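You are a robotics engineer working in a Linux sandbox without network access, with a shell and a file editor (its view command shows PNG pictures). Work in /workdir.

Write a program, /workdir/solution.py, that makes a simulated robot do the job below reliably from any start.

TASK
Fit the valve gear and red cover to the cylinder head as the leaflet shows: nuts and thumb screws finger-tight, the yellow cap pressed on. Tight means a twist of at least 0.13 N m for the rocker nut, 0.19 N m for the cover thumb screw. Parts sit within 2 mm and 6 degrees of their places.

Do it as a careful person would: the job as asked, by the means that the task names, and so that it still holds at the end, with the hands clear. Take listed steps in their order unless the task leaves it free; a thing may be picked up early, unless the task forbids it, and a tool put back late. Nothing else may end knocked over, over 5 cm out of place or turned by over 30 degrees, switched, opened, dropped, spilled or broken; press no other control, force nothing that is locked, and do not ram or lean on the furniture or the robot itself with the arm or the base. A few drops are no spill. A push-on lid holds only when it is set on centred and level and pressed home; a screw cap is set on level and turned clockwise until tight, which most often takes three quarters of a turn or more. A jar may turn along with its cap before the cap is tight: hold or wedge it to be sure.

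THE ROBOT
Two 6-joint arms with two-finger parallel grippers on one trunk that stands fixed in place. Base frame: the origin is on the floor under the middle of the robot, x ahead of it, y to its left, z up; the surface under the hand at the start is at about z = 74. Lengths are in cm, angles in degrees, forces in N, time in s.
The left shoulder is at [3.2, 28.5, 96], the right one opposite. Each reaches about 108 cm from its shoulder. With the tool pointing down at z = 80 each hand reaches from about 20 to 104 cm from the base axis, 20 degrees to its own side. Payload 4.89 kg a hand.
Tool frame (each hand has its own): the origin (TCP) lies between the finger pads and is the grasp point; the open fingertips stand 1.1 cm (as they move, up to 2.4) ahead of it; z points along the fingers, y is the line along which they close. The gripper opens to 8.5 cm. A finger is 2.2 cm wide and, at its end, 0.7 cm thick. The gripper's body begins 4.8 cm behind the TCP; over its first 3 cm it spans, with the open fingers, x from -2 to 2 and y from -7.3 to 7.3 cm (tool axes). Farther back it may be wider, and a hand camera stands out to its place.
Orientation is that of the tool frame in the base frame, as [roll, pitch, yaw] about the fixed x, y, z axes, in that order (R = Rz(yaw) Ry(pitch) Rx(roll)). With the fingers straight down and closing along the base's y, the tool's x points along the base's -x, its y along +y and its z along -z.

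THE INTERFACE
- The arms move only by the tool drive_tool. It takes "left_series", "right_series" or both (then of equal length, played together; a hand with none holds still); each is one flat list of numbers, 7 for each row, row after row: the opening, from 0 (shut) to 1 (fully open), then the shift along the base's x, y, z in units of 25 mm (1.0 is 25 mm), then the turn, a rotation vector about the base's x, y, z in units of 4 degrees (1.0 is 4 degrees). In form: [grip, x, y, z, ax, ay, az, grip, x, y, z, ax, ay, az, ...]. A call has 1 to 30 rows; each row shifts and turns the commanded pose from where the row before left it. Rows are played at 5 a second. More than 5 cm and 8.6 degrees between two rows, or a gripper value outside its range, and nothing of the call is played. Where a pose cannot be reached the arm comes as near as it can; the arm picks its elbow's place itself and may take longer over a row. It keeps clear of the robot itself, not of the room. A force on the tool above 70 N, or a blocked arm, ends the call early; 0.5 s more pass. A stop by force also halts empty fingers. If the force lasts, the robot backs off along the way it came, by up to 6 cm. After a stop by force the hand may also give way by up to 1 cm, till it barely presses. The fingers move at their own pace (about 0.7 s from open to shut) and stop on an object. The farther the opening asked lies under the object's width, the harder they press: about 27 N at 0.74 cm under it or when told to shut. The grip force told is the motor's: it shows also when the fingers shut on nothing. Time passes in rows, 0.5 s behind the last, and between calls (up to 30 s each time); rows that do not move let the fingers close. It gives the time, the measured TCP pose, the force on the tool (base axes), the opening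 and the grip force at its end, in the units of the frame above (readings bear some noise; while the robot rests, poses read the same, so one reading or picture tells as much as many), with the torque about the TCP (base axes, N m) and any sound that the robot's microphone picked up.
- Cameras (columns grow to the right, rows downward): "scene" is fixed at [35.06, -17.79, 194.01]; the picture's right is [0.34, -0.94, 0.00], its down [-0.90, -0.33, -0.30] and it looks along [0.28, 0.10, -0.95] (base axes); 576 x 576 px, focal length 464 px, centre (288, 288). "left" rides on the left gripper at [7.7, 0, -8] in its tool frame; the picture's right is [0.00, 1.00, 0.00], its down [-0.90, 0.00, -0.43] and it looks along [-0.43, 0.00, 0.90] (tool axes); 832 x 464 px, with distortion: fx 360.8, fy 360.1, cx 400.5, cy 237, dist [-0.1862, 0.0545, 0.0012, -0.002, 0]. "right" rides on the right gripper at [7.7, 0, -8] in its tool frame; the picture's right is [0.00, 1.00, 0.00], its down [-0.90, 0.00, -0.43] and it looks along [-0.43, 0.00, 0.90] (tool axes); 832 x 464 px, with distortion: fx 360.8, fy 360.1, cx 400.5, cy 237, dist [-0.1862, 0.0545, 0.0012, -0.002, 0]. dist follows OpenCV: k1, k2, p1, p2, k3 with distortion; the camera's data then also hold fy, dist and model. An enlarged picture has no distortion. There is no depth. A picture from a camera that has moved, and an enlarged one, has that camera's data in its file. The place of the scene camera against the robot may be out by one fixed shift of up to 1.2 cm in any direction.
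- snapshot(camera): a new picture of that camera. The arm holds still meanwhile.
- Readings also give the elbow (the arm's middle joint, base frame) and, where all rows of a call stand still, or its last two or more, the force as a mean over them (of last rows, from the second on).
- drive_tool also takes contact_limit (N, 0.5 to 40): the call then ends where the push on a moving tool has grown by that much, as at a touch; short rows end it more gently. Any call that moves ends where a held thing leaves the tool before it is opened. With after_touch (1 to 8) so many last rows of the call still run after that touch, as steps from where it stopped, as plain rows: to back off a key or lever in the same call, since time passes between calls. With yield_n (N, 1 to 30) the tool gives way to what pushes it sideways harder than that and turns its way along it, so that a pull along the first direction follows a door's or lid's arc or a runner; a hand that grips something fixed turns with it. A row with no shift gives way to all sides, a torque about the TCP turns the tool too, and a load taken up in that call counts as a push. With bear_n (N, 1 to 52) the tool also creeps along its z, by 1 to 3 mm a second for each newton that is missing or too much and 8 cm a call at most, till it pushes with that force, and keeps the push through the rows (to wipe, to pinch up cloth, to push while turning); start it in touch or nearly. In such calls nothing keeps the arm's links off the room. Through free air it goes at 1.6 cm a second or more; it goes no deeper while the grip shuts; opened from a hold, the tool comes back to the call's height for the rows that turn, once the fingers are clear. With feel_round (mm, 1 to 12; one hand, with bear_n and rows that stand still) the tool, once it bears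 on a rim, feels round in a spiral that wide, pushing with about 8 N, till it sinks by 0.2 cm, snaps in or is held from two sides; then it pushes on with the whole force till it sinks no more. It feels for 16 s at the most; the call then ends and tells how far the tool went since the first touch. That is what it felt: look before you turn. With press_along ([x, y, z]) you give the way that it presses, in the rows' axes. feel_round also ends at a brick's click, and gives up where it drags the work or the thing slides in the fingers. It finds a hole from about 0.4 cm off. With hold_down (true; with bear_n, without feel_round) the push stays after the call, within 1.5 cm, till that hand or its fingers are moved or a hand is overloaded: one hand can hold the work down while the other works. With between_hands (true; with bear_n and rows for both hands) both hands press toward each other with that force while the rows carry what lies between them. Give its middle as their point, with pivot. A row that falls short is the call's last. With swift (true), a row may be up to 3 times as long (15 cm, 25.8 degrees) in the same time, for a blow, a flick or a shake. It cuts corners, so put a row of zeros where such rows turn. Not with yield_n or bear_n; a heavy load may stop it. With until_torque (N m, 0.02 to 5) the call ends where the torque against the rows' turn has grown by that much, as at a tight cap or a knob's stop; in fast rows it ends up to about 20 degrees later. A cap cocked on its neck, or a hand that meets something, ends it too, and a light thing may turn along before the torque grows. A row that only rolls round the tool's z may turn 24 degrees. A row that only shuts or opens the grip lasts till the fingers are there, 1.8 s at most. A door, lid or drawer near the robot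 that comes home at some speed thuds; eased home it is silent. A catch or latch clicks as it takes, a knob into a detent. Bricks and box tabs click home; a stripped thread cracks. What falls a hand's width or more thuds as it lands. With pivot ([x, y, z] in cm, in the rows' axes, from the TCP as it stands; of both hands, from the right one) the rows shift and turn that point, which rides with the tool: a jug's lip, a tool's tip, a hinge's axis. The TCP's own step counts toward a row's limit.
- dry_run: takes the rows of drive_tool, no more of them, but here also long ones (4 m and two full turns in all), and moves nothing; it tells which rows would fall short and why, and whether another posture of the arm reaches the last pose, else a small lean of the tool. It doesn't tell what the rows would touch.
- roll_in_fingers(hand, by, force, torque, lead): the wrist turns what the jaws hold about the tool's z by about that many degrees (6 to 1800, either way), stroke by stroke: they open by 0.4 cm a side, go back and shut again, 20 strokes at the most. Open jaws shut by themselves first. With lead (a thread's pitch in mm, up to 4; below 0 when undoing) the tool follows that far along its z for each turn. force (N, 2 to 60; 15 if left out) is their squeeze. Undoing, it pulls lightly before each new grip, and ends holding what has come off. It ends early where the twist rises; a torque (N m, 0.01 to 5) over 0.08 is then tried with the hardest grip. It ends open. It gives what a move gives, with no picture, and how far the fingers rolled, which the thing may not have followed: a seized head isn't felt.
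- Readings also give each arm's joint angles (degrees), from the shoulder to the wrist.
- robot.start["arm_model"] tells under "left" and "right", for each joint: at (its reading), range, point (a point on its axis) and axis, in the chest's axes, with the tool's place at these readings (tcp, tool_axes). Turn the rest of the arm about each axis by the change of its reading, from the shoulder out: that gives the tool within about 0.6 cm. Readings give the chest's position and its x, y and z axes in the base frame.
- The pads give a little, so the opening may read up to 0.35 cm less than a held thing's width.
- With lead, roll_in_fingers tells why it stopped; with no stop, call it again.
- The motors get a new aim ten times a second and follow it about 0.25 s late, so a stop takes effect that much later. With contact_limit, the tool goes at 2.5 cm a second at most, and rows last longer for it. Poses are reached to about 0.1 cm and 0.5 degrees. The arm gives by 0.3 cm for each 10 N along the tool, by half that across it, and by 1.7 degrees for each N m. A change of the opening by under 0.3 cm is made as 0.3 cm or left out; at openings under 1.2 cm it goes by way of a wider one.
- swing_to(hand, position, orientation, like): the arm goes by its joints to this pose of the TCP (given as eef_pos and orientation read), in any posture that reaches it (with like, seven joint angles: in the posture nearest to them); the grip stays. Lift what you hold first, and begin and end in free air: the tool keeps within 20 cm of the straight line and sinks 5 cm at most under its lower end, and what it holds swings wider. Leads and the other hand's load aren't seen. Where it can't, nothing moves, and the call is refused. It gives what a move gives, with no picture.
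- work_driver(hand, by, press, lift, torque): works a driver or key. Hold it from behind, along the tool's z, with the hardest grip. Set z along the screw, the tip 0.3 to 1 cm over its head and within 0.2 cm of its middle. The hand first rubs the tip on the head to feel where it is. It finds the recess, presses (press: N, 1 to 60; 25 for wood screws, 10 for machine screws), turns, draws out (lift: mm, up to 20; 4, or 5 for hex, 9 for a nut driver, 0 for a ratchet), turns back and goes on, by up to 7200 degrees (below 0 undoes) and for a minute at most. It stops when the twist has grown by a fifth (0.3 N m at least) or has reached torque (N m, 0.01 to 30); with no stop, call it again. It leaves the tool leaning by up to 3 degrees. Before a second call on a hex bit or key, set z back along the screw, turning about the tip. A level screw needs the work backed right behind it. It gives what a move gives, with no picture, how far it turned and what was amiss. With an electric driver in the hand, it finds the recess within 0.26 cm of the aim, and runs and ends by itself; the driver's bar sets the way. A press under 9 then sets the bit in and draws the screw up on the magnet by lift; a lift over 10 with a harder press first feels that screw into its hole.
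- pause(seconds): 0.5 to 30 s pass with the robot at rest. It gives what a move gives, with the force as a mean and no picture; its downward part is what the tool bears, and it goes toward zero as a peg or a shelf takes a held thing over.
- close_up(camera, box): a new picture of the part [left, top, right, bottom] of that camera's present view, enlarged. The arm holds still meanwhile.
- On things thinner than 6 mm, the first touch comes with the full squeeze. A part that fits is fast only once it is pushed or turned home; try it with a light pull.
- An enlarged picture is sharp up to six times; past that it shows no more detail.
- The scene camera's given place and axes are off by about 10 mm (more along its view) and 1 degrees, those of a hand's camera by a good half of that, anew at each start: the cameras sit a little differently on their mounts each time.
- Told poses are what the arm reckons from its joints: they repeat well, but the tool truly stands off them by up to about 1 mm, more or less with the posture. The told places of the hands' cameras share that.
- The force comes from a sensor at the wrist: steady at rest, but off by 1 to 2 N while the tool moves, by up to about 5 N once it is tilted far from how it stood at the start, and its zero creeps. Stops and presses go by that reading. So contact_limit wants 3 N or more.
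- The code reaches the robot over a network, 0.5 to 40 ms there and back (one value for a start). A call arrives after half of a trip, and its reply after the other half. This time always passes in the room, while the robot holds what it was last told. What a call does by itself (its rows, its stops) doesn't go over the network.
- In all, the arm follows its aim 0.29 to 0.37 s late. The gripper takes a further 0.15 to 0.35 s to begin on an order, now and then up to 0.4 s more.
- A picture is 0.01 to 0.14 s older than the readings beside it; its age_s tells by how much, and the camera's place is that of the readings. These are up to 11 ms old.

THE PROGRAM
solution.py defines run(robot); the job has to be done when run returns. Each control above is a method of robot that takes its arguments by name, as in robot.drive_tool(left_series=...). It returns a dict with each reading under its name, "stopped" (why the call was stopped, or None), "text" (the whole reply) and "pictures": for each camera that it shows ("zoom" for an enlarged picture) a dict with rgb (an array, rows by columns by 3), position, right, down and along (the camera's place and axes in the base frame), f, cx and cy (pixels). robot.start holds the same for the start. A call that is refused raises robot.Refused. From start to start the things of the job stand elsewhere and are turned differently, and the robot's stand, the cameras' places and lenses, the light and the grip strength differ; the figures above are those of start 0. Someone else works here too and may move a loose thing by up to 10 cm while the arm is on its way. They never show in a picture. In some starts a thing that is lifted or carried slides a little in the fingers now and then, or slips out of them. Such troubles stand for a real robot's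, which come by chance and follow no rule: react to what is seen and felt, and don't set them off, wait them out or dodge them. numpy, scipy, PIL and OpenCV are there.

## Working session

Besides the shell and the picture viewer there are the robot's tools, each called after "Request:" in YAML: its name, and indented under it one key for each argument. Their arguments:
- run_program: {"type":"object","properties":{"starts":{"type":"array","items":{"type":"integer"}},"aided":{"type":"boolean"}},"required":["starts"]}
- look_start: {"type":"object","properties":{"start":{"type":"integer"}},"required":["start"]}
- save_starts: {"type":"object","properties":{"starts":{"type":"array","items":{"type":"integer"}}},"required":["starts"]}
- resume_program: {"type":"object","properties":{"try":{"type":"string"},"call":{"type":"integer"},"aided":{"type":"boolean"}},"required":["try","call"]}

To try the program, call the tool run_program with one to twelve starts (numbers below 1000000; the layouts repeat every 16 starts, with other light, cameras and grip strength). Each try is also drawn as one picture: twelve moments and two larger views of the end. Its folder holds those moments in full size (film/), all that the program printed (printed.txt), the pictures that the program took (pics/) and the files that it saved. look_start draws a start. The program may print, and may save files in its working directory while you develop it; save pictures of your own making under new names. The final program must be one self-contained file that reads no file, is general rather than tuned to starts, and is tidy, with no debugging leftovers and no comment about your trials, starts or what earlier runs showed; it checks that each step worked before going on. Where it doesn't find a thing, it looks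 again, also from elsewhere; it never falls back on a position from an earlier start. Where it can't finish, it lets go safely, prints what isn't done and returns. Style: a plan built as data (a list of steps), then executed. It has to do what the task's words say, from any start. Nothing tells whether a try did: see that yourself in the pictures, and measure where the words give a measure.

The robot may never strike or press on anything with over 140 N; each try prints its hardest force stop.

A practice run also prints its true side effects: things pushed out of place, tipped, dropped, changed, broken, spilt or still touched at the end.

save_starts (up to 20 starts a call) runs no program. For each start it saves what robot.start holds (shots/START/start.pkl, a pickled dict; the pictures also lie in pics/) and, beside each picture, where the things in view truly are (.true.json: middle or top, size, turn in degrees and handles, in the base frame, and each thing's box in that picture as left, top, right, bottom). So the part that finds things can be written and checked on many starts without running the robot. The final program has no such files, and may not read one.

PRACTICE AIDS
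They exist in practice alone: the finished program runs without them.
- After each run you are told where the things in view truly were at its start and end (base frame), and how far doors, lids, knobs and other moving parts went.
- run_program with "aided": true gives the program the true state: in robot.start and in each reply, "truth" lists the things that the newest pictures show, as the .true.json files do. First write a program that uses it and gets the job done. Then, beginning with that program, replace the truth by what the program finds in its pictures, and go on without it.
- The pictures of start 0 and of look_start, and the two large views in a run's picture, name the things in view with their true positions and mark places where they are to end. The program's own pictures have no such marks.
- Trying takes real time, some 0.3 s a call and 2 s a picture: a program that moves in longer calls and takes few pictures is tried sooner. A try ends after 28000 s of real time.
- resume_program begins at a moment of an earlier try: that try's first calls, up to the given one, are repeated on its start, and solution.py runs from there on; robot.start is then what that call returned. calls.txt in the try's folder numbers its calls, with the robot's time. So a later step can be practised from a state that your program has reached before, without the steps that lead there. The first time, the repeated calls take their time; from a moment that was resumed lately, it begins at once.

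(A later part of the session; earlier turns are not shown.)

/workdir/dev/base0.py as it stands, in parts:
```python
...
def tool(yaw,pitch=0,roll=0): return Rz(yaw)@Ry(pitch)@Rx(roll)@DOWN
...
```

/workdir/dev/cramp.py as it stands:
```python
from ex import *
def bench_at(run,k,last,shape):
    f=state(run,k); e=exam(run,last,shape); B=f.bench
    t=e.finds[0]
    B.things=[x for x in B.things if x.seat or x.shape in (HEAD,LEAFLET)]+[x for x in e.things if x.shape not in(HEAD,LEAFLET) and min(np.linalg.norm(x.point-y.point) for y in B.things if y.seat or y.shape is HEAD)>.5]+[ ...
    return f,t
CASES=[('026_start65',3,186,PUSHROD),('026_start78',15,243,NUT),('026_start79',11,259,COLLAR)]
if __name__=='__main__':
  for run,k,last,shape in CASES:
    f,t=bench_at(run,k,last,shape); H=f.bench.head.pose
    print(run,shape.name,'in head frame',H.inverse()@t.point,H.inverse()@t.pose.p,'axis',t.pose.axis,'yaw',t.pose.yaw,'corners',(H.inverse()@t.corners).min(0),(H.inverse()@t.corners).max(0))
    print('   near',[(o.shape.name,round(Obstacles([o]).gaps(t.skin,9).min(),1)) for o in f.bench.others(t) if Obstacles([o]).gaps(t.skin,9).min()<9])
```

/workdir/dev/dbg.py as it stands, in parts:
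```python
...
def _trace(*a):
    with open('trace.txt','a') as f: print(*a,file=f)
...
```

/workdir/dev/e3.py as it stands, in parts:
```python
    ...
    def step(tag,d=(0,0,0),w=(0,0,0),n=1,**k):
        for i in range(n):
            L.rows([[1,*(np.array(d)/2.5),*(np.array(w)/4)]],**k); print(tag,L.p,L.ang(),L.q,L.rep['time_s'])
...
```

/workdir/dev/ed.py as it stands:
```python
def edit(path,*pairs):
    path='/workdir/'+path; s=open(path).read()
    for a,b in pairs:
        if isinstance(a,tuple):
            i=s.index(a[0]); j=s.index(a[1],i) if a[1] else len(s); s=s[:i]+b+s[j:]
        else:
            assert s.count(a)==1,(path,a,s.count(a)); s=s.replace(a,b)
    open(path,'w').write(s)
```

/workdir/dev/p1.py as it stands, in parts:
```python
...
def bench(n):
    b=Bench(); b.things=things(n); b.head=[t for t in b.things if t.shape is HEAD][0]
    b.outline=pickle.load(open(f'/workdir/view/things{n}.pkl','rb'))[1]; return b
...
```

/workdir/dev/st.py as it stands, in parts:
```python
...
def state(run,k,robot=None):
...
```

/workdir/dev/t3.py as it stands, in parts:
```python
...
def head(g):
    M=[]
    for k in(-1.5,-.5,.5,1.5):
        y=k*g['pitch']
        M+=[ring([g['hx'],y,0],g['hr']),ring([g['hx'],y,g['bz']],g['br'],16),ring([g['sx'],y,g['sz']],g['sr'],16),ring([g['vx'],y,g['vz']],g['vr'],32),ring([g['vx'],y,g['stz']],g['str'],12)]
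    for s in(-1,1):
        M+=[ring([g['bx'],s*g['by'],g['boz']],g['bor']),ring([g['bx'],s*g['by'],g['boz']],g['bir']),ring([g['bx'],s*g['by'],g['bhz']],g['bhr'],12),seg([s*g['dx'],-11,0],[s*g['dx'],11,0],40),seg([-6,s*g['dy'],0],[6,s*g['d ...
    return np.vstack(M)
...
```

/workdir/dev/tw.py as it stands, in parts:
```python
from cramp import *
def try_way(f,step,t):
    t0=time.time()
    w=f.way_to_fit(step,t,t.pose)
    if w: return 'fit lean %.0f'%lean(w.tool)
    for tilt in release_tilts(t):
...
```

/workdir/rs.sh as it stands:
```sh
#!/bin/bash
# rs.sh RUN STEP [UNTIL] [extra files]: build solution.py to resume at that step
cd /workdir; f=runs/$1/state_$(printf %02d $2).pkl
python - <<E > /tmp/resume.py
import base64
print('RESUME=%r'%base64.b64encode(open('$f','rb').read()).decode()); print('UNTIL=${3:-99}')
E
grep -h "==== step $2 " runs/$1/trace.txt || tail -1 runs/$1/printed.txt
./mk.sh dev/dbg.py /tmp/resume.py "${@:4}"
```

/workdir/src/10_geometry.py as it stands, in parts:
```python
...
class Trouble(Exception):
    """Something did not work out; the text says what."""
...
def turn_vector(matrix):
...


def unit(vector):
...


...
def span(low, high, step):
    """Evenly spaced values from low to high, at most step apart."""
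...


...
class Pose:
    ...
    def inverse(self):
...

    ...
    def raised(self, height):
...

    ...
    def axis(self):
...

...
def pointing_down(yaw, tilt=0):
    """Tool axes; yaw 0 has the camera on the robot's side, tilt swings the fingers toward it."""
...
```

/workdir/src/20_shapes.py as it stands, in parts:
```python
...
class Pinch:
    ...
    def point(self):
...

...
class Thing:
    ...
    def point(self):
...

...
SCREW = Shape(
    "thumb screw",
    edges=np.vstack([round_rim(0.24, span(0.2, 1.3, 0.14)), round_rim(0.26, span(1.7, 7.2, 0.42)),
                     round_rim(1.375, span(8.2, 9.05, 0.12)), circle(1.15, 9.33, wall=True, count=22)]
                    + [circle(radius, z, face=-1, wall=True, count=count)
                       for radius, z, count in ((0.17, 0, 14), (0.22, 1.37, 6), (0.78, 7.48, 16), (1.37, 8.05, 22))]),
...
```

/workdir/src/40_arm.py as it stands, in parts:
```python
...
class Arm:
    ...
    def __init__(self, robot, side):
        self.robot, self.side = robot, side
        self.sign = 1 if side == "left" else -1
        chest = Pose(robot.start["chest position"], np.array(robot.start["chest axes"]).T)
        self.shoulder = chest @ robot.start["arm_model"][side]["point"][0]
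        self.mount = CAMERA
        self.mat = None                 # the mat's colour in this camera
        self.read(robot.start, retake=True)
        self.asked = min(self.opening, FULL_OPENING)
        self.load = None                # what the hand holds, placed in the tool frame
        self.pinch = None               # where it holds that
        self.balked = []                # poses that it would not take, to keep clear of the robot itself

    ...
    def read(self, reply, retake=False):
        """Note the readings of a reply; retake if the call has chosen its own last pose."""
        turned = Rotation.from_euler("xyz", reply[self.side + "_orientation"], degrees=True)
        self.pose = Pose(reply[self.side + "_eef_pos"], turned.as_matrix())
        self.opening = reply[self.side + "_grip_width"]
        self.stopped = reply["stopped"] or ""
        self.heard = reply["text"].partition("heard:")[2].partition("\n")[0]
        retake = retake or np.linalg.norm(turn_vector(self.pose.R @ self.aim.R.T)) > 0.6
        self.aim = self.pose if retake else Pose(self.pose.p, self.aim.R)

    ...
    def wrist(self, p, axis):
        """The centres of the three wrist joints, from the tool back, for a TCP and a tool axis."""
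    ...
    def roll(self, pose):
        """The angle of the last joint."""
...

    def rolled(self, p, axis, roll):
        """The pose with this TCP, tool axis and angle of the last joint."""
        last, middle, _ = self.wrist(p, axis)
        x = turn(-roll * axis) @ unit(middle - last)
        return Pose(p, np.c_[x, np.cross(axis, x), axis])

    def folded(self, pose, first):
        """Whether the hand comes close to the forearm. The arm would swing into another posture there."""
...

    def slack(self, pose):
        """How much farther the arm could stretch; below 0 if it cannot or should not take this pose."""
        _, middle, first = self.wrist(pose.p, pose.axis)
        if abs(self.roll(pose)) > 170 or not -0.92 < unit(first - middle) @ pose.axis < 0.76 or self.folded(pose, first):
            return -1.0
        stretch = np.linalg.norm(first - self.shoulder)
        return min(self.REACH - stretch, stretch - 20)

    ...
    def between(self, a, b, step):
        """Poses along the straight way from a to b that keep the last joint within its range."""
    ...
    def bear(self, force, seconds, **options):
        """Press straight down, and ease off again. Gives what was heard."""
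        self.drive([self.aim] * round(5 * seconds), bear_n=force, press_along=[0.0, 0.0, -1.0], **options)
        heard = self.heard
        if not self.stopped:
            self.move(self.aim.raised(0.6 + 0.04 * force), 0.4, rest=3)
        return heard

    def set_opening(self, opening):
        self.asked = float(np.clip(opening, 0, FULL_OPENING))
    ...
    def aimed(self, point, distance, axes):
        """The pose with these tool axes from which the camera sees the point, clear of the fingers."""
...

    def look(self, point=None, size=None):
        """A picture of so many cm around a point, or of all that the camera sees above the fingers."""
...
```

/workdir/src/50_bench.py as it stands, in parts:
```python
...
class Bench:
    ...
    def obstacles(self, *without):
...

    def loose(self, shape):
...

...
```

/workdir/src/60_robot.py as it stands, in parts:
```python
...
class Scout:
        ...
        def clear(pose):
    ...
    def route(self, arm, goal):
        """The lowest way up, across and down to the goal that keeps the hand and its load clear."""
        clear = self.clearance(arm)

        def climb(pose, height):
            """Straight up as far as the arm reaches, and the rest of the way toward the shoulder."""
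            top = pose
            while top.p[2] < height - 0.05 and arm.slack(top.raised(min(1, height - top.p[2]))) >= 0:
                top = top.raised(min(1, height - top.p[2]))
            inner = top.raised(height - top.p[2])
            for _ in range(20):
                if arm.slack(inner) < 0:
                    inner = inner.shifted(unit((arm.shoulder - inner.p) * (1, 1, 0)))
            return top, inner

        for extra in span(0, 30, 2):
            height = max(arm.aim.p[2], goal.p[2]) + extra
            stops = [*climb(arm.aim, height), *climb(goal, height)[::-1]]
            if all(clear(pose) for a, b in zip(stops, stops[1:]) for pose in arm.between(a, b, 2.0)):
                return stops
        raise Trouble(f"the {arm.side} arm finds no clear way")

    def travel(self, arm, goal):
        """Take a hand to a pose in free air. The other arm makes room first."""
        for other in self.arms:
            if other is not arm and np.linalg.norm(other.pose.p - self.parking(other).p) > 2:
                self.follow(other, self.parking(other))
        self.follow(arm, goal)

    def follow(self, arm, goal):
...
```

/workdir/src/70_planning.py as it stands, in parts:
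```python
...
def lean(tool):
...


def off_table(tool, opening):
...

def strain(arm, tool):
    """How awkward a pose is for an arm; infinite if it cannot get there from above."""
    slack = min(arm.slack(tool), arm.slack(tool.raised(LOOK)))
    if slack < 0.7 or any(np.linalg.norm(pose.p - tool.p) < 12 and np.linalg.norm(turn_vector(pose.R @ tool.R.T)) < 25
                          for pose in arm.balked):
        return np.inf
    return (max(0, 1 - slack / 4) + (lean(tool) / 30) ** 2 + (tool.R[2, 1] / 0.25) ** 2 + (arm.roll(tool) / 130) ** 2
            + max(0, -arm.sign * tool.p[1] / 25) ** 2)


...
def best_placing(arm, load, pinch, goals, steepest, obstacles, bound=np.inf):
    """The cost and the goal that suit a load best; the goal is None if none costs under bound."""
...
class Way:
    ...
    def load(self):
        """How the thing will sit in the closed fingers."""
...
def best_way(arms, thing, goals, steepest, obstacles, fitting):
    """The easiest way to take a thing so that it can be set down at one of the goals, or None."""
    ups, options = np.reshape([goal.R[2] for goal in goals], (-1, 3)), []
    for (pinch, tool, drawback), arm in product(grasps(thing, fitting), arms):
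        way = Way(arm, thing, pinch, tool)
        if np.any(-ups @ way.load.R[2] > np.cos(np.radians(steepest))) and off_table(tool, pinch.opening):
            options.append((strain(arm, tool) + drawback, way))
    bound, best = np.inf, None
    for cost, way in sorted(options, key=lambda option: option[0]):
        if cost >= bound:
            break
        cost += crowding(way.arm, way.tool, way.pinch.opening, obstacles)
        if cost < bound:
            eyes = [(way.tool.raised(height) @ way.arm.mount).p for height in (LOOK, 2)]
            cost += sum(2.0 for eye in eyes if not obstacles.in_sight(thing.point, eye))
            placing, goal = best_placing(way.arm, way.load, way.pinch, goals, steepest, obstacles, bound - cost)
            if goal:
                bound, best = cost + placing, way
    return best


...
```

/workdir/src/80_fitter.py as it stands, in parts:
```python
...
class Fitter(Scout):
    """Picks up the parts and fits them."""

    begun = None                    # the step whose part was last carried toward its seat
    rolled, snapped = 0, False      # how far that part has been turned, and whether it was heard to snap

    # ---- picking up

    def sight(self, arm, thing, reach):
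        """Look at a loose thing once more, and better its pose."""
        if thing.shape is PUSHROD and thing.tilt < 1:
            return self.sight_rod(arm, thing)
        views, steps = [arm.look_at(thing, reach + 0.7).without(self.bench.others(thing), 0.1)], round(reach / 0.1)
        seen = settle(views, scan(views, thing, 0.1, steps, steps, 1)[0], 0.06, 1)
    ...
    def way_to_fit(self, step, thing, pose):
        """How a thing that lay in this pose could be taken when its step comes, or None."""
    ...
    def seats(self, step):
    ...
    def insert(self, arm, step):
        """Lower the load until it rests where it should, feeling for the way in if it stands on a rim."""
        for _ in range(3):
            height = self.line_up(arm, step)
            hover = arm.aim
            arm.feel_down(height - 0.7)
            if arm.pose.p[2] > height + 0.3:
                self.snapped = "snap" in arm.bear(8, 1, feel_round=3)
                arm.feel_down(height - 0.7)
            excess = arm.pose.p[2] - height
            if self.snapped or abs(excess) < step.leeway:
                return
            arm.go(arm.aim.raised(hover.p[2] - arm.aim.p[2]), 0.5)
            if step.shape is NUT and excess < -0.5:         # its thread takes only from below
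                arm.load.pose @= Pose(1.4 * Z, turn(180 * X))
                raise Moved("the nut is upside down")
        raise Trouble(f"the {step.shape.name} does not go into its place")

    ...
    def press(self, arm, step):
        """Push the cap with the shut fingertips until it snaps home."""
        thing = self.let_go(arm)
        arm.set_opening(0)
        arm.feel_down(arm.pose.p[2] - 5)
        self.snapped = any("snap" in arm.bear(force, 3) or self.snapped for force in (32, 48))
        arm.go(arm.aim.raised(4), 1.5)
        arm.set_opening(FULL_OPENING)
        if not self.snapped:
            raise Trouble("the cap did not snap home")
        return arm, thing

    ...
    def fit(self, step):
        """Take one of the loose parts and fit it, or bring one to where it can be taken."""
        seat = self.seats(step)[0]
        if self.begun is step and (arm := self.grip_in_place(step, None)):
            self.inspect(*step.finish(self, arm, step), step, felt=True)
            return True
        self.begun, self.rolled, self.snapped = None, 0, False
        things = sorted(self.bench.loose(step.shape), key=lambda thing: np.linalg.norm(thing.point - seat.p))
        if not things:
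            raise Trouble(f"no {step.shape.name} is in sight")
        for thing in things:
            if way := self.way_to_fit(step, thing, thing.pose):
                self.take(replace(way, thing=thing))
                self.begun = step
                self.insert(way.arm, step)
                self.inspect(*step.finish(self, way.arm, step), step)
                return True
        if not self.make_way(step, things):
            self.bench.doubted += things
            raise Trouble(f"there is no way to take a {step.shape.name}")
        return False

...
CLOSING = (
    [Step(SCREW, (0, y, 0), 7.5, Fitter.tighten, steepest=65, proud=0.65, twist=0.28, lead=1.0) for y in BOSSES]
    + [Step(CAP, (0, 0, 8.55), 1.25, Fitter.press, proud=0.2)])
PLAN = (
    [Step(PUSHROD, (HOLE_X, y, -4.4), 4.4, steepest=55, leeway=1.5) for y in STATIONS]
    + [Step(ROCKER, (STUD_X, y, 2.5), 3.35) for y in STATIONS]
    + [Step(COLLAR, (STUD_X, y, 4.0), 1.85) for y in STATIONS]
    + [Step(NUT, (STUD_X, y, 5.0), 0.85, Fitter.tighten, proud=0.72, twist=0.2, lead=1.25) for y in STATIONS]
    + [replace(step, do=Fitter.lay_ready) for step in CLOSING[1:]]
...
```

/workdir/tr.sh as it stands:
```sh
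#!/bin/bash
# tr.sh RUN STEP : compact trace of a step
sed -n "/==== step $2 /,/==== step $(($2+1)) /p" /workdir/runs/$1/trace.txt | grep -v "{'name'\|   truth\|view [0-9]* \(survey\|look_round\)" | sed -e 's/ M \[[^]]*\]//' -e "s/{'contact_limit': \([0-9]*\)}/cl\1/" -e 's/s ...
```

View /workdir/view/a.png

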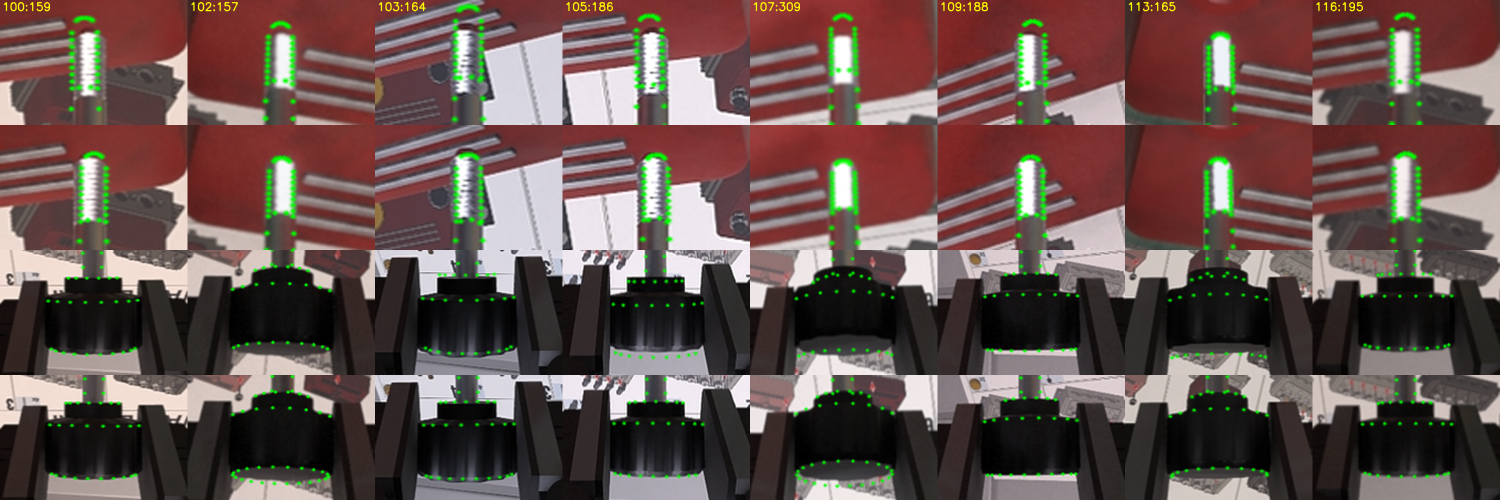

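```bash
cd /workdir/dev && export OMP_NUM_THREADS=1 OPENBLAS_NUM_THREADS=1 && cat > q.py <<'E'
from tw import *
def why(arm,pose):
    last,middle,first=arm.wrist(pose.p,pose.axis)
    return 'p %s roll %.0f back %.2f folded %d stretch %.1f first %s slack %.1f'%(pose.p.round(),arm.roll(pose),unit(first-middle)@pose.axis,arm.folded(pose,first),np.linalg.norm(first-arm.shoulder),first.round(),arm.slack(pose))
if __name__=='__main__':
  for run in('032_start115','032_start117'):
    f=state(run,19); step=PLAN[19]; print(run,[ (a.side,a.shoulder) for a in f.arms])
    for t in f.bench.loose(SCREW):
        w=f.way_to_fit(step,t,t.pose); print(t.point,t.pose.axis,w and w.arm.side)
        if not w: continue
        arm=w.arm; cost,goal=best_placing(arm,w.load,w.pinch,f.seats(step),step.steepest,f.bench.obstacles(t)); tool=goal@w.load.inverse()
        print(' strain',strain(arm,w.tool),'placing',cost,'lean',lean(tool))
        print('  pick ',why(arm,w.tool)); print('  high ',why(arm,w.tool.raised(110-w.tool.p[2]))); print('  place',why(arm,tool))
        for p in arm.between(w.tool.raised(98.5-w.tool.p[2]),tool.raised(98.5-tool.p[2]),4)[::2]: print('     ',why(arm,p))
E
python q.py; grep -n "^675 \|^716 " /workdir/runs/032_start117/trace.txt | cut -c1-400
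```

```text
032_start115 [('left', array([ 6.02, 41.99, 95.99])), ('right', array([  6.  , -42.01,  95.99]))]
[44.93 30.28 75.47] [ 0.88 -0.46  0.14] left
 strain 1.7942768695384452 placing 2.5029364197401383 lean 41.90000000000002
  pick  p [46. 30. 77.] roll -17 back 0.23 folded 0 stretch 47.9 first [ 53.  37. 101.] slack 27.9
  high  p [ 46.  30. 110.] roll -17 back 0.23 folded 0 stretch 61.3 first [ 53.  37. 135.] slack 20.0
  place p [ 56. -12.  90.] roll -8 back -0.13 folded 0 stretch 48.7 first [ 46.  15. 102.] slack 28.7
      p [46. 28. 98.] roll -16 back 0.20 folded 0 stretch 55.1 first [ 53.  36. 124.] slack 26.2
      p [47. 24. 98.] roll -15 back 0.12 folded 0 stretch 55.2 first [ 53.  33. 124.] slack 26.1
      p [48. 19. 98.] roll -15 back 0.04 folded 0 stretch 54.8 first [ 52.  31. 125.] slack 26.5
      p [49. 15. 98.] roll -14 back -0.03 folded 0 stretch 53.8 first [ 50.  30. 124.] slack 27.5
      p [51. 11. 98.] roll -13 back -0.10 folded 0 stretch 52.3 first [ 48.  28. 124.] slack 29.0
      p [52.  7. 98.] roll -12 back -0.15 folded 0 stretch 50.5 first [ 47.  27. 122.] slack 30.5
      p [53.  3. 98.] roll -11 back -0.18 folded 0 stretch 48.9 first [ 46.  25. 119.] slack 28.9
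      p [54. -1. 98.] roll -10 back -0.19 folded 0 stretch 48.1 first [ 45.  23. 117.] slack 28.1
      p [55. -6. 98.] roll -9 back -0.18 folded 0 stretch 48.2 first [ 45.  20. 114.] slack 28.2
      p [ 56. -10.  98.] roll -9 back -0.15 folded 0 stretch 49.4 first [ 46.  17. 111.] slack 29.4
[38.74  9.95 75.47] [-0.85  0.51  0.14] right
 strain 2.4134051755034496 placing 2.274367901558888 lean 41.899995977313786
  pick  p [38. 11. 77.] roll 88 back 0.64 folded 0 stretch 51.8 first [31.  3. 96.] slack 29.5
  high  p [ 38.  11. 110.] roll 88 back 0.64 folded 0 stretch 61.3 first [ 31.   3. 129.] slack 20.0
  place p [ 56. -13.  90.] roll -2 back 0.03 folded 0 stretch 33.2 first [ 37. -32. 102.] slack 13.2
      p [39. 10. 98.] roll 85 back 0.64 folded 0 stretch 54.8 first [ 32.   2. 117.] slack 26.5
      p [40.  8. 98.] roll 78 back 0.63 folded 1 stretch 52.5 first [ 32.  -1. 116.] slack -1.0
      p [41.  6. 98.] roll 71 back 0.61 folded 1 stretch 50.3 first [ 33.  -4. 116.] slack -1.0
      p [43.  4. 98.] roll 64 back 0.59 folded 1 stretch 48.2 first [ 33.  -7. 115.] slack -1.0
      p [44.  2. 98.] roll 57 back 0.56 folded 1 stretch 46.2 first [ 34. -10. 114.] slack -1.0
      p [45.  1. 98.] roll 50 back 0.53 folded 1 stretch 44.4 first [ 34. -12. 114.] slack -1.0
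      p [47. -1. 98.] roll 43 back 0.48 folded 1 stretch 42.7 first [ 35. -15. 113.] slack -1.0
      p [48. -3. 98.] roll 36 back 0.43 folded 0 stretch 41.1 first [ 35. -18. 112.] slack 21.1
      p [50. -5. 98.] roll 29 back 0.37 folded 0 stretch 39.7 first [ 35. -21. 112.] slack 19.7
      p [51. -7. 98.] roll 22 back 0.31 folded 0 stretch 38.5 first [ 36. -23. 111.] slack 18.5
      p [52. -8. 98.] roll 15 back 0.23 folded 0 stretch 37.4 first [ 36. -26. 111.] slack 17.4
      p [ 54. -10.  98.] roll 8 back 0.15 folded 0 stretch 36.5 first [ 37. -28. 110.] slack 16.5
      p [ 55. -12.  98.] roll 2 back 0.07 folded 0 stretch 35.8 first [ 37. -31. 110.] slack 15.8
032_start117 [('left', array([ 6.01, 41.99, 96.01])), ('right', array([  5.99, -42.01,  96.01]))]
[57.75 21.3  75.47] [-0.47  0.87  0.14] left
 strain 2.547387039819366 placing 2.7279823894635196 lean 41.90000000000003
  pick  p [57. 22. 77.] roll 114 back -0.61 folded 0 stretch 32.6 first [38. 47. 93.] slack 12.6
  high  p [ 57.  22. 110.] roll 114 back -0.61 folded 0 stretch 44.1 first [ 38.  47. 126.] slack 24.1
  place p [ 56. -17.  90.] roll -5 back -0.08 folded 0 stretch 52.6 first [ 47.  10. 102.] slack 28.7
      p [57. 21. 98.] roll 110 back -0.60 folded 0 stretch 37.3 first [ 38.  47. 114.] slack 17.3
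      p [57. 18. 98.] roll 102 back -0.58 folded 0 stretch 37.4 first [ 39.  45. 114.] slack 17.4
      p [57. 16. 98.] roll 95 back -0.56 folded 0 stretch 37.6 first [ 40.  43. 113.] slack 17.6
      p [57. 13. 98.] roll 87 back -0.53 folded 0 stretch 38.1 first [ 40.  40. 113.] slack 18.1
      p [57. 11. 98.] roll 79 back -0.50 folded 0 stretch 38.7 first [ 41.  38. 112.] slack 18.7
      p [57.  8. 98.] roll 72 back -0.47 folded 0 stretch 39.5 first [ 42.  36. 112.] slack 19.5
      p [57.  6. 98.] roll 64 back -0.43 folded 0 stretch 40.5 first [ 42.  34. 112.] slack 20.5
      p [57.  3. 98.] roll 56 back -0.39 folded 0 stretch 41.6 first [ 43.  31. 111.] slack 21.6
      p [57.  1. 98.] roll 49 back -0.35 folded 0 stretch 42.8 first [ 44.  29. 111.] slack 22.8
      p [57. -2. 98.] roll 41 back -0.32 folded 0 stretch 44.1 first [ 44.  26. 111.] slack 24.1
      p [57. -4. 98.] roll 33 back -0.28 folded 0 stretch 45.6 first [ 45.  23. 111.] slack 25.6
      p [56. -7. 98.] roll 26 back -0.24 folded 0 stretch 47.1 first [ 46.  21. 110.] slack 27.1
      p [56. -9. 98.] roll 18 back -0.20 folded 0 stretch 48.8 first [ 46.  18. 110.] slack 28.8
      p [ 56. -12.  98.] roll 10 back -0.16 folded 0 stretch 50.5 first [ 46.  15. 110.] slack 30.5
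      p [ 56. -14.  98.] roll 2 back -0.12 folded 0 stretch 52.2 first [ 47.  13. 110.] slack 29.1
      p [ 56. -17.  98.] roll -5 back -0.08 folded 0 stretch 54.1 first [ 47.  10. 110.] slack 27.2
[ 38.04 -26.01  75.46] [-0.99  0.    0.14] left
 strain 3.7144448472754883 placing 2.7279828339105334 lean 41.89998835243146
  pick  p [ 37. -26.  77.] roll -120 back 0.59 folded 0 stretch 59.0 first [ 30. -12.  92.] slack 22.3
  high  p [ 37. -26. 110.] roll -120 back 0.59 folded 0 stretch 65.8 first [ 30. -12. 125.] slack 15.5
  place p [ 56. -17.  90.] roll -5 back -0.08 folded 0 stretch 52.6 first [ 47.  10. 102.] slack 28.7
      p [ 38. -26.  98.] roll -115 back 0.57 folded 0 stretch 60.9 first [ 31. -11. 114.] slack 20.4
      p [ 39. -25.  98.] roll -106 back 0.53 folded 0 stretch 59.8 first [ 32.  -9. 113.] slack 21.5
      p [ 41. -24.  98.] roll -96 back 0.49 folded 0 stretch 58.8 first [ 33.  -7. 113.] slack 22.5
      p [ 43. -23.  98.] roll -87 back 0.45 folded 0 stretch 57.9 first [ 35.  -5. 112.] slack 23.4
      p [ 44. -23.  98.] roll -77 back 0.39 folded 0 stretch 57.0 first [ 36.  -4. 112.] slack 24.3
      p [ 46. -22.  98.] roll -68 back 0.34 folded 0 stretch 56.3 first [ 38.  -2. 112.] slack 25.0
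      p [ 47. -21.  98.] roll -58 back 0.28 folded 0 stretch 55.6 first [ 39.   0. 112.] slack 25.7
      p [ 49. -20.  98.] roll -48 back 0.22 folded 0 stretch 55.1 first [ 41.   2. 111.] slack 26.2
      p [ 51. -19.  98.] roll -39 back 0.15 folded 0 stretch 54.6 first [ 42.   4. 111.] slack 26.7
      p [ 52. -19.  98.] roll -29 back 0.09 folded 0 stretch 54.3 first [ 44.   6. 111.] slack 27.0
      p [ 54. -18.  98.] roll -20 back 0.02 folded 0 stretch 54.1 first [ 45.   7. 110.] slack 27.2
      p [ 55. -17.  98.] roll -10 back -0.05 folded 0 stretch 54.1 first [ 46.   9. 110.] slack 27.2
877:675 drive l 13 [ -1.34 -22.03   0.  ]  -> [37.19, -23.8, 110.07] [177.9, -39.0, 3.4] F [-0.6, -1.0, 1.4] M [0.16, -0.08, 0.2] w 3.64  t 2028.6
922:716 drive l 13 [ -1.34 -22.     0.  ]  -> [37.15, -24.11, 109.97] [177.9, -39.0, 2.6] F [-1.2, -1.8, 1.2] M [0.25, -0.18, 0.28] w 3.64  t 2114.4
```

```bash
cd /workdir && grep -ho "heard: [a-z, ]*" runs/*/trace.txt | sed 's/ t $//; s/ stops.*//' | sort | uniq -c; cd dev; python - <<'E'
from ed import edit
edit('src/40_arm.py',
('''        self.read(robot.start, retake=True)
''','''        self.heard = ""                 # the sounds picked up during its moves
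        self.read(robot.start, retake=True)
'''),
('''self.heard = reply["text"]''','''self.heard += reply["text"]'''),
('''    def rolled(self, p, axis, roll):''','''    def cocking(self, pose):
        """How far the tool points back across the wrist, from -1 to 1."""
        _, middle, first = self.wrist(pose.p, pose.axis)
        return unit(first - middle) @ pose.axis

    def rolled(self, p, axis, roll):'''),
('''        _, middle, first = self.wrist(pose.p, pose.axis)
        if abs(self.roll(pose)) > 170 or not -0.92 < unit(first - middle) @ pose.axis < 0.76 or self.folded(pose, first):
''','''        first = self.wrist(pose.p, pose.axis)[2]
        if abs(self.roll(pose)) > 170 or not -0.92 < self.cocking(pose) < 0.76 or self.folded(pose, first):
'''),
('''        """Press straight down, and ease off again. Gives what was heard."""
''','''        """Press straight down, and ease off again."""
'''),
('''        heard = self.heard
''',''),
('''rest=3)
        return heard
''','''rest=3)
'''),
)
edit('src/60_robot.py',
(('        for extra in span(0, 30, 2):','    def travel('),
'''        for detour, extra in product((False, True), span(0, 30, 2)):
            height = max(arm.aim.p[2], goal.p[2]) + extra
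            stops = [*climb(arm.aim, height), *climb(goal, height)[::-1]]
            if detour:      # the wrist rolls on the arm's own side, with the tool upright
                stops[2:2] = [arm.rolled(np.array([50, 25 * arm.sign, height]), -Z, arm.roll(pose)) for pose in stops[1:3]]
            if all(clear(pose) for a, b in zip(stops, stops[1:]) for pose in arm.between(a, b, 2.0)):
                return stops
        arm.balked.append(goal)
        raise Trouble(f"the {arm.side} arm finds no clear way")

'''))
edit('src/70_planning.py',
('''    if slack < 0.7 or any(np.linalg.norm(pose.p - tool.p) < 12 and np.linalg.norm(turn_vector(pose.R @ tool.R.T)) < 25
''','''    if slack < 0.7 or any(np.hypot(*(pose.p - tool.p)[:2]) < 12 and np.linalg.norm(turn_vector(pose.R @ tool.R.T)) < 25
'''),
('''        if np.any(-ups @ way.load.R[2] > np.cos(np.radians(steepest))) and off_table(tool, pinch.opening):
''','''        if (np.any(-ups @ way.load.R[2] > np.cos(np.radians(steepest))) and off_table(tool, pinch.opening)
                and not (fitting and arm.cocking(tool) > 0.5)):
'''))
edit('src/80_fitter.py',
('''    rolled, snapped = 0, False      # how far that part has been turned, and whether it was heard to snap
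''','''    rolled = 0                      # how far that part has been turned

    @property
    def snapped(self):
        return any("snap" in arm.heard for arm in self.arms)
'''),
('''self.snapped = "snap" in arm.bear(8, 1, feel_round=3)''','''arm.bear(8, 1, feel_round=3)'''),
('''        self.snapped = any("snap" in arm.bear(force, 3) or self.snapped for force in (32, 48))
''','''        arm.bear(32, 3)
        if not self.snapped:
            arm.bear(48, 3)
'''),
('''self.begun, self.rolled, self.snapped = None, 0, False''','''self.begun, self.rolled = None, 0'''),
('steepest=65','steepest=45'),
)
E
cd /workdir; grep -n "balked" src/*; ./mk.sh
```

```text
      1 heard: pop
     32 heard: snap
     17 heard: thud
src/40_arm.py:25:        self.balked = []                # poses that it would not take, to keep clear of the robot itself
src/40_arm.py:130:            self.balked += [] if self.stopped else [goal]
src/60_robot.py:67:        arm.balked.append(goal)
src/70_planning.py:55:                          for pose in arm.balked):
ok
```

```bash
cd /workdir && grep -H -B3 -A1 "heard: pop" runs/*/trace.txt | cut -c1-260; cd dev; export OMP_NUM_THREADS=1 OPENBLAS_NUM_THREADS=1; cat > q2.py <<'E'
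from tw import *
runs=sys.argv[1:]
for run in runs:
    try: f=state(run,16)
    except Exception as e: print(run,'no state'); continue
    for t in f.bench.loose(SCREW):
        t0=time.time(); print(run[-3:],t.point.round(),t.pose.axis.round(1),try_way(f,PLAN[16],t),'%.1f'%(time.time()-t0),flush=True)
E
python q2.py 032_start11{0,1,2,3,4} 028_start10{0,2,3} & python q2.py 032_start11{5,6,7,8,9} 028_start10{4,5,6}; wait
```

```text
runs/023_start52/trace.txt-907 drive r 3 [-0.1  0.   0. ]  -> [61.86, 6.92, 93.61] [-179.8, -0.1, -150.0] F [0.8, 0.8, -1.7] M [-0.14, 0.11, 0.01] w 4.59  t 2614.1
runs/023_start52/trace.txt-908 drive r 17 [ 0.   0.  -3.3] {'contact_limit': 5} -> [61.98, 6.96, 91.31] [-179.8, 0.1, -150.0] F [3.8, 2.2, -1.9] M [-0.14, -0.03, 0.04] w 4.59 stopped in row 15 (right hand): the force on the tool change t 2617.6
runs/023_start52/trace.txt-909 drive r 5 [0. 0. 0.] {'bear_n': 8, 'press_along': [0.0, 0.0, -1.0], 'feel_round': 3} -> [62.07, 6.99, 90.5] [-179.8, -0.4, -150.3] F [-0.8, -1.6, -0.5] M [-0.19, 0.14, 0.01] w 4.59 stopped in row 5 (right hand): it sank and bears
runs/023_start52/trace.txt:910 drive r 6 [0.  0.  0.9]  -> [62.14, 7.14, 91.48] [-179.8, -0.2, -150.3] F [-0.1, -0.2, 0.9] M [-0.11, 0.11, 0.02] w 4.59  heard: pop t 2626.6
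runs/023_start52/trace.txt-911 drive r 7 [ 0.   0.  -1.2] {'contact_limit': 5} -> [62.11, 7.09, 91.39] [-179.8, -0.2, -150.3] F [0.7, -0.1, -1.3] M [-0.12, 0.15, 0.01] w 4.59 stopped in row 4 (right hand): the force on the tool changed t 2627.9
110 [59. 25. 75.] [-0.9 -0.4  0.1] fit lean 40 0.2
115 [45. 30. 75.] [ 0.9 -0.5  0.1] fit lean 40 0.2
110 [51. 34. 75.] [1.  0.1 0.1] fit lean 40 0.1
111 [49. 22. 75.] [-1.  -0.2  0.1] fit lean 40 0.1
115 [39. 10. 75.] [-0.9  0.5  0.1] to tilt 82 pinch 2.7 skew 0 lean 0 in hand [0.   0.   1.13] left 4.5s 4.5
116 [47. 21. 75.] [0.4 0.9 0.1] fit lean 40 0.1
111 [77. -6. 75.] [1.  0.2 0.1] to tilt 82 pinch 2.7 skew 0 lean 8 in hand [-0.    0.    1.27] right 4.7s 4.7
112 [83. 19. 75.] [-0.   1.   0.1] to tilt 82 pinch 1.9 skew 0 lean 8 in hand [0.   0.   2.76] left 4.7s 4.7
116 [86. 36. 75.] [0.7 0.6 0.1] to tilt 82 pinch 2.7 skew 0 lean 0 in hand [ 0.   -0.    1.13] left 5.4s 5.4
117 [58. 21. 75.] [-0.5  0.9  0.1] fit lean 40 0.1
112 [59.  5. 75.] [1.  0.2 0.1] to tilt 82 pinch 0.6 skew 0 lean 0 in hand [0.   0.   1.69] left 6.3s 6.3
113 [53. 15. 75.] [-1.  -0.2  0.1] fit lean 40 0.2
117 [ 67. -10.  75.] [0.2 1.  0.1] to tilt 82 pinch 1.9 skew 0 lean 18 in hand [ 0.   -0.    2.76] right 6.2s 6.2
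113 [45. 19. 75.] [0.6 0.8 0.1] fit lean 40 0.2
118 [ 53. -23.  75.] [ 0.1 -1.   0.1] fit lean 40 0.1
114 [49.  7. 75.] [-1.  -0.1  0.1] fit lean 40 0.2
118 [93. 25. 75.] [0.5 0.8 0.1] to tilt 82 pinch 2.7 skew 0 lean 8 in hand [0.   0.   1.27] left 4.2s 4.2
114 [72. 21. 75.] [ 0.9 -0.4  0.1] to tilt 82 pinch 0.6 skew 0 lean 0 in hand [0.   0.   1.69] left 5.4s 5.4
100 [47. 21. 75.] [0.5 0.9 0.1] fit lean 40 0.1
119 [73. -2. 75.] [0.9 0.3 0.1] to tilt 82 pinch 2.7 skew 0 lean 0 in hand [0.   0.   1.13] right 4.8s 4.8
100 [86. 36. 75.] [0.7 0.7 0.1] to tilt 82 pinch 2.7 skew 0 lean 0 in hand [-0.   -0.    1.13] left 5.2s 5.2
102 [ 53. -23.  75.] [ 0.1 -1.   0.1] fit lean 40 0.1
119 [67. -9. 75.] [0.1 1.  0.1] to tilt 82 pinch 1.9 skew 0 lean 18 in hand [-0.    0.    2.76] right 5.6s 5.6
104 [56. 35. 75.] [ 0.8 -0.6  0.1] fit lean 40 0.1
102 [93. 25. 75.] [0.5 0.8 0.1] to tilt 82 pinch 2.7 skew 0 lean 8 in hand [0.   0.   1.27] left 5.2s 5.2
103 [67. -9. 75.] [0.1 1.  0.1] to tilt 82 pinch 1.9 skew 0 lean 18 in hand [-0.    0.    2.76] right 6.6s 6.6
104 [61. -2. 82.] [ 0.4 -0.1  0.9] to tilt 82 pinch 2.7 skew 0 lean 24 in hand [0.   0.   1.51] left 9.0s 9.0
103 [73. -2. 75.] [0.9 0.3 0.1] to tilt 82 pinch 2.7 skew 0 lean 0 in hand [0.   0.   1.13] right 5.4s 5.4
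105 [90. 34. 75.] [0.8 0.6 0.1] to tilt 82 pinch 2.7 skew 0 lean 0 in hand [0.   0.   1.13] left 5.1s 5.1
105 [76.  1. 75.] [-0.1 -1.   0.1] to tilt 82 pinch 1.9 skew 0 lean 18 in hand [0.   0.   2.76] left 5.8s 5.8
106 [65.  6. 75.] [0.1 1.  0.1] to tilt 82 pinch 1.9 skew 0 lean 11 in hand [0.   0.   2.76] left 7.0s 7.0
106 [93. 26. 75.] [-0.1  1.   0.1] fit lean 40 0.1
```

```bash
cd /workdir/dev; python - <<'E'
from ed import edit
edit('src/80_fitter.py',
('''        return any("snap" in arm.heard for arm in self.arms)
''','''        """Whether the cap was heard to snap home, and not to pop off again."""
        return any(arm.heard.rfind("snap") > arm.heard.rfind("pop") for arm in self.arms)
'''))
E
cat > side.py <<'E'

_lu=Fitter.line_up
def _line_up(self,arm,step):
    h=_lu(self,arm,step)
    if step.shape is SCREW:
        other=next(a for a in self.arms if a is not arm); point=self.seats(step)[0].p+7.8*Z
        pose=other.aimed(point,52,pointing_down(-100*other.sign,-38))
        if other.slack(pose)>0:
            with suppress(Trouble):
                self.follow(other,pose); v=other.look(point,5)
                t=arm.held; _trace('   SIDE',v.index,'tip',t.pose.p,'axis',t.pose.axis,'cover',self.bench.head.pose.p,self.bench.head.pose.yaw); print('side',v.index,end=' ')
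    return h
Fitter.line_up=_line_up
_wd=Fitter.withdraw
def _withdraw(self):
    a=self.arms[1]; a.robot.snapshot(camera='right'); a.robot.snapshot(camera='scene')
    print([(t['name'],t.get('centre',t.get('middle'))) for t in TRUTH[0] or [] if 'cap' in t['name'] or 'cover' in t['name']]); _wd(self)
Fitter.withdraw=_withdraw
E
cd /workdir; ./rs.sh 032_start118 16 99 dev/side.py; grep -h "==== step 16 " runs/032_start11[157]/trace.txt
```

```text
==== step 16 thumb screw call 541
ok
==== step 16 thumb screw call 505
==== step 16 thumb screw call 538
==== step 16 thumb screw call 610
```

Request:
resume_program:
  try: "032_start118"
  call: 541
  aided: true

```text
start 118: the program ran to its end; ended at 2296 s after 162 calls; force stops 0; side effects: none; picture: runs/033_start118/film.png
truly, at the start (base frame, cm): pushrod middle [70.7, 28.8, 78.2], turned -86.0 degrees; rocker arm middle [53.9, 32.9, 74.7], turned 76.0 degrees; pivot collar middle [66.3, 38.4, 74.5], turned 166.0 degrees; pushrod middle [71.0, 24.8, 78.2], turned -86.0 degrees; rocker arm middle [61.4, 17.2, 74.7], turned -108.0 degrees; pivot collar middle [43.4, -9.7, 74.5], turned 47.0 degrees; pushrod middle [71.3, 20.8, 78.2], turned -86.0 degrees; rocker arm middle [77.5, -9.0, 74.7], turned -157.0 degrees; pivot collar middle [51.3, -4.6, 74.5], turned 14.0 degrees; pushrod middle [71.6, 16.8, 78.2], turned -86.0 degrees; rocker arm middle [50.7, 17.5, 74.7], turned -2.0 degrees; pivot collar middle [72.1, -4.1, 74.5], turned 7.0 degrees; rocker cover middle [64.3, -36.0, 78.9], turned 1.0 degrees; rocker nut middle [54.1, 10.6, 74.7], turned 54.0 degrees; rocker nut middle [78.6, -30.4, 74.7], turned -132.0 degrees; rocker nut middle [49.9, -34.8, 74.7], turned -101.0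 degrees
truly, at the end (base frame, cm): pushrod middle [59.2, -0.9, 79.0], turned -90.0 degrees; rocker arm middle [62.2, -0.7, 83.0], turned -89.0 degrees; pivot collar middle [61.6, -0.8, 84.3], turned 129.0 degrees; pushrod middle [59.2, -5.6, 79.0], turned -90.0 degrees; rocker arm middle [62.2, -10.5, 83.0], turned -90.0 degrees; pivot collar middle [61.6, -5.6, 84.3], turned 53.0 degrees; pushrod middle [59.2, -10.4, 79.0], turned -90.0 degrees; rocker arm middle [62.2, -15.3, 83.0], turned -91.0 degrees; pivot collar middle [61.6, -15.2, 84.3], turned 23.0 degrees; pushrod middle [59.1, -15.2, 79.0], turned -90.0 degrees; rocker arm middle [62.2, -5.6, 83.0], turned -90.0 degrees; pivot collar middle [61.6, -10.4, 84.3], turned -127.0 degrees; rocker cover middle [62.0, -8.1, 84.7], turned 90.0 degrees; rocker nut middle [61.6, -10.4, 85.5], turned 40.0 degrees; rocker nut middle [61.6, -5.6, 85.5], turned 40.0 degrees; rocker nut middle [61.6, -0.8, 85.5], turned -81.0 degrees
[16][17][18][19]side 15 [20]side 23 [21][('rocker cover', [62.0, -8.1, 84.7])]
```

```bash
cd /workdir; grep -A4 "SIDE" runs/033_start118/trace.txt | cut -c1-220;  ./tr.sh 033_start118 21 | tail -22; cd dev; export OMP_NUM_THREADS=1 OPENBLAS_NUM_THREADS=1; python v.py 033_start118 15 23 c2
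```

```text
   SIDE 15 tip [ 61.96 -17.64  88.92] axis [0. 0. 1.] cover [61.99 -8.05 79.82] -0.06835620537048472
611 drive r 30 [ 0.    0.   -5.93] {'contact_limit': 5} -> [61.06, -17.87, 92.93] [-180.0, 40.4, -164.1] F [-1.4, 1.2, 1.2] M [-0.11, 0.01, -0.13] w 2.62  t 1792.8
612 drive r 16 [ 0.    0.   -3.17] {'contact_limit': 5} -> [60.97, -17.86, 90.42] [180.0, 40.5, -164.1] F [-1.1, 1.3, 1.8] M [-0.04, -0.02, -0.05] w 2.62 stopped in row 15 (right hand): the force on the tool change t 179
613 drive r 1 [0. 0. 0.]  -> [60.97, -17.86, 90.42] [180.0, 40.5, -164.1] F [-1.1, 1.2, 1.3] M [-0.09, 0.01, -0.09] w 3.53  t 1797.6
614 drive r 6 [0. 0. 5.]  -> [60.97, -17.87, 95.41] [180.0, 40.5, -164.1] F [-1.8, 1.5, 0.0] M [-0.09, -0.19, -0.15] w 3.53  t 1799.4
--
   SIDE 23 tip [62.05  1.58 88.91] axis [-0.01 -0.    1.  ] cover [61.96 -8.04 79.82] -0.2693743572053296
654 drive l 30 [ 0.    0.   -5.93] {'contact_limit': 5} -> [61.12, 2.07, 92.88] [-179.8, 41.0, 149.9] F [2.9, -0.6, -2.4] M [-0.03, 0.01, -0.13] w 2.62  t 2039.8
655 drive l 16 [ 0.    0.   -3.17] {'contact_limit': 5} -> [61.06, 2.13, 90.43] [-179.8, 41.1, 149.9] F [2.7, -0.6, -2.5] M [-0.07, -0.09, -0.11] w 2.62 stopped in row 15 (left hand): the force on the tool changed t 2043
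656 drive l 1 [0. 0. 0.]  -> [61.16, 2.08, 90.42] [-179.8, 41.1, 149.9] F [2.6, 0.0, -2.2] M [-0.1, -0.01, -0.16] w 3.53  t 2044.6
657 drive l 6 [0. 0. 5.]  -> [61.11, 2.09, 95.43] [-179.8, 41.1, 149.9] F [3.0, -0.1, -2.9] M [-0.09, -0.01, -0.19] w 3.53  t 2046.4
685 r 19 [ 2.48 25.17 12. ] -> [59.98,-27.34,92.36] [179.9,0.0,177.0] F [-0.9,0.0,-0.7] w 4.56 
686 r 3 [0. 0. 1.2] -> [59.96,-27.34,93.57] [179.9,0.0,177.0] F [-0.2,0.1,0.1] w 4.56 
687 r 9 [ 1.9 19.3 0. ] -> [61.88,-8.04,93.56] [-180.0,0.0,-165.4] F [-1.1,-0.3,0.0] w 4.56 
 view 29 sight_load
 fit cap [61.96 -8. 91.22] yaw 44.6 axis [0. 0. 1.] moved [-0.01 0.02 -0. ] edges 0.84
 load [-0.09 0.02 1.24] shift [0. 0.02 0. ] turn [0. 0. 0.]
 view 30 sight_work
 fit cover [61.95 -8.02 79.82] yaw -0.2 axis [0. 0. 1.] moved [-0.04 0.02 0. ] edges 0.61
690 r 17 [ 0. 0. -3.3] cl5 -> [61.9,-8.09,90.89] [-180.0,0.0,-165.4] F [-0.5,-0.2,1.8] w 4.56 TOUCH16
691 r 1 [0. 0. 0.] -> [61.9,-8.09,90.89] [-180.0,0.0,-165.4] F [-0.6,-0.1,0.8] w 5.47 
692 r 6 [0. 0. 5.] -> [61.89,-8.08,95.88] [-180.0,0.0,-165.4] F [-0.7,0.4,-0.1] w 5.43 
693 r 1 [0. 0. 0.] -> [61.9,-8.08,95.88] [-180.0,0.0,-165.4] F [-0.6,0.2,-0.3] w 0.0 
694 r 25 [ 0. 0. -5.] cl5 -> [61.92,-8.06,92.83] [-180.0,-0.1,-165.4] F [-1.2,0.1,0.9] w 0.0 TOUCH17
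695 r 15 [0. 0. 0.] {'bear_n': 32,'press_along': [0.0,0.0,-1.0]} -> [61.93,-8.06,92.71] [179.9,0.2,-165.4] F [-4.5,-0.9,31.8] w 0.0 heard: snap
696 r 8 [0. 0. 1.9] -> [61.88,-8.09,93.12] [179.9,0.2,-165.4] F [-0.6,-0.7,0.0] w 0.0 
697 r 5 [0. 0. 4.] -> [61.87,-8.08,97.13] [179.9,0.2,-165.4] F [-0.7,0.1,-0.1] w 0.0 
698 r 1 [0. 0. 0.] -> [61.87,-8.09,97.13] [179.9,0.2,-165.4] F [-0.8,0.0,0.1] w 8.51 
 view 31 inspect
 fit cap [61.9 -7.99 88.37] yaw -2.2 axis [0. 0. 1.] moved [0.05 0.03 0. ] edges 0.90
 inspected cap rolled 0 felt False
702 r 5 [ 0. 0. 12.9] -> [61.87,-8.1,110.04] [179.9,0.2,-165.4] F [-0.6,0.2,0.0] w 8.47 
703 r 15 [-19.9 -47.9 0. ] -> [41.96,-55.9,109.98] [179.9,-0.2,-179.8] F [-0.6,0.3,0.4] w 8.51 
```

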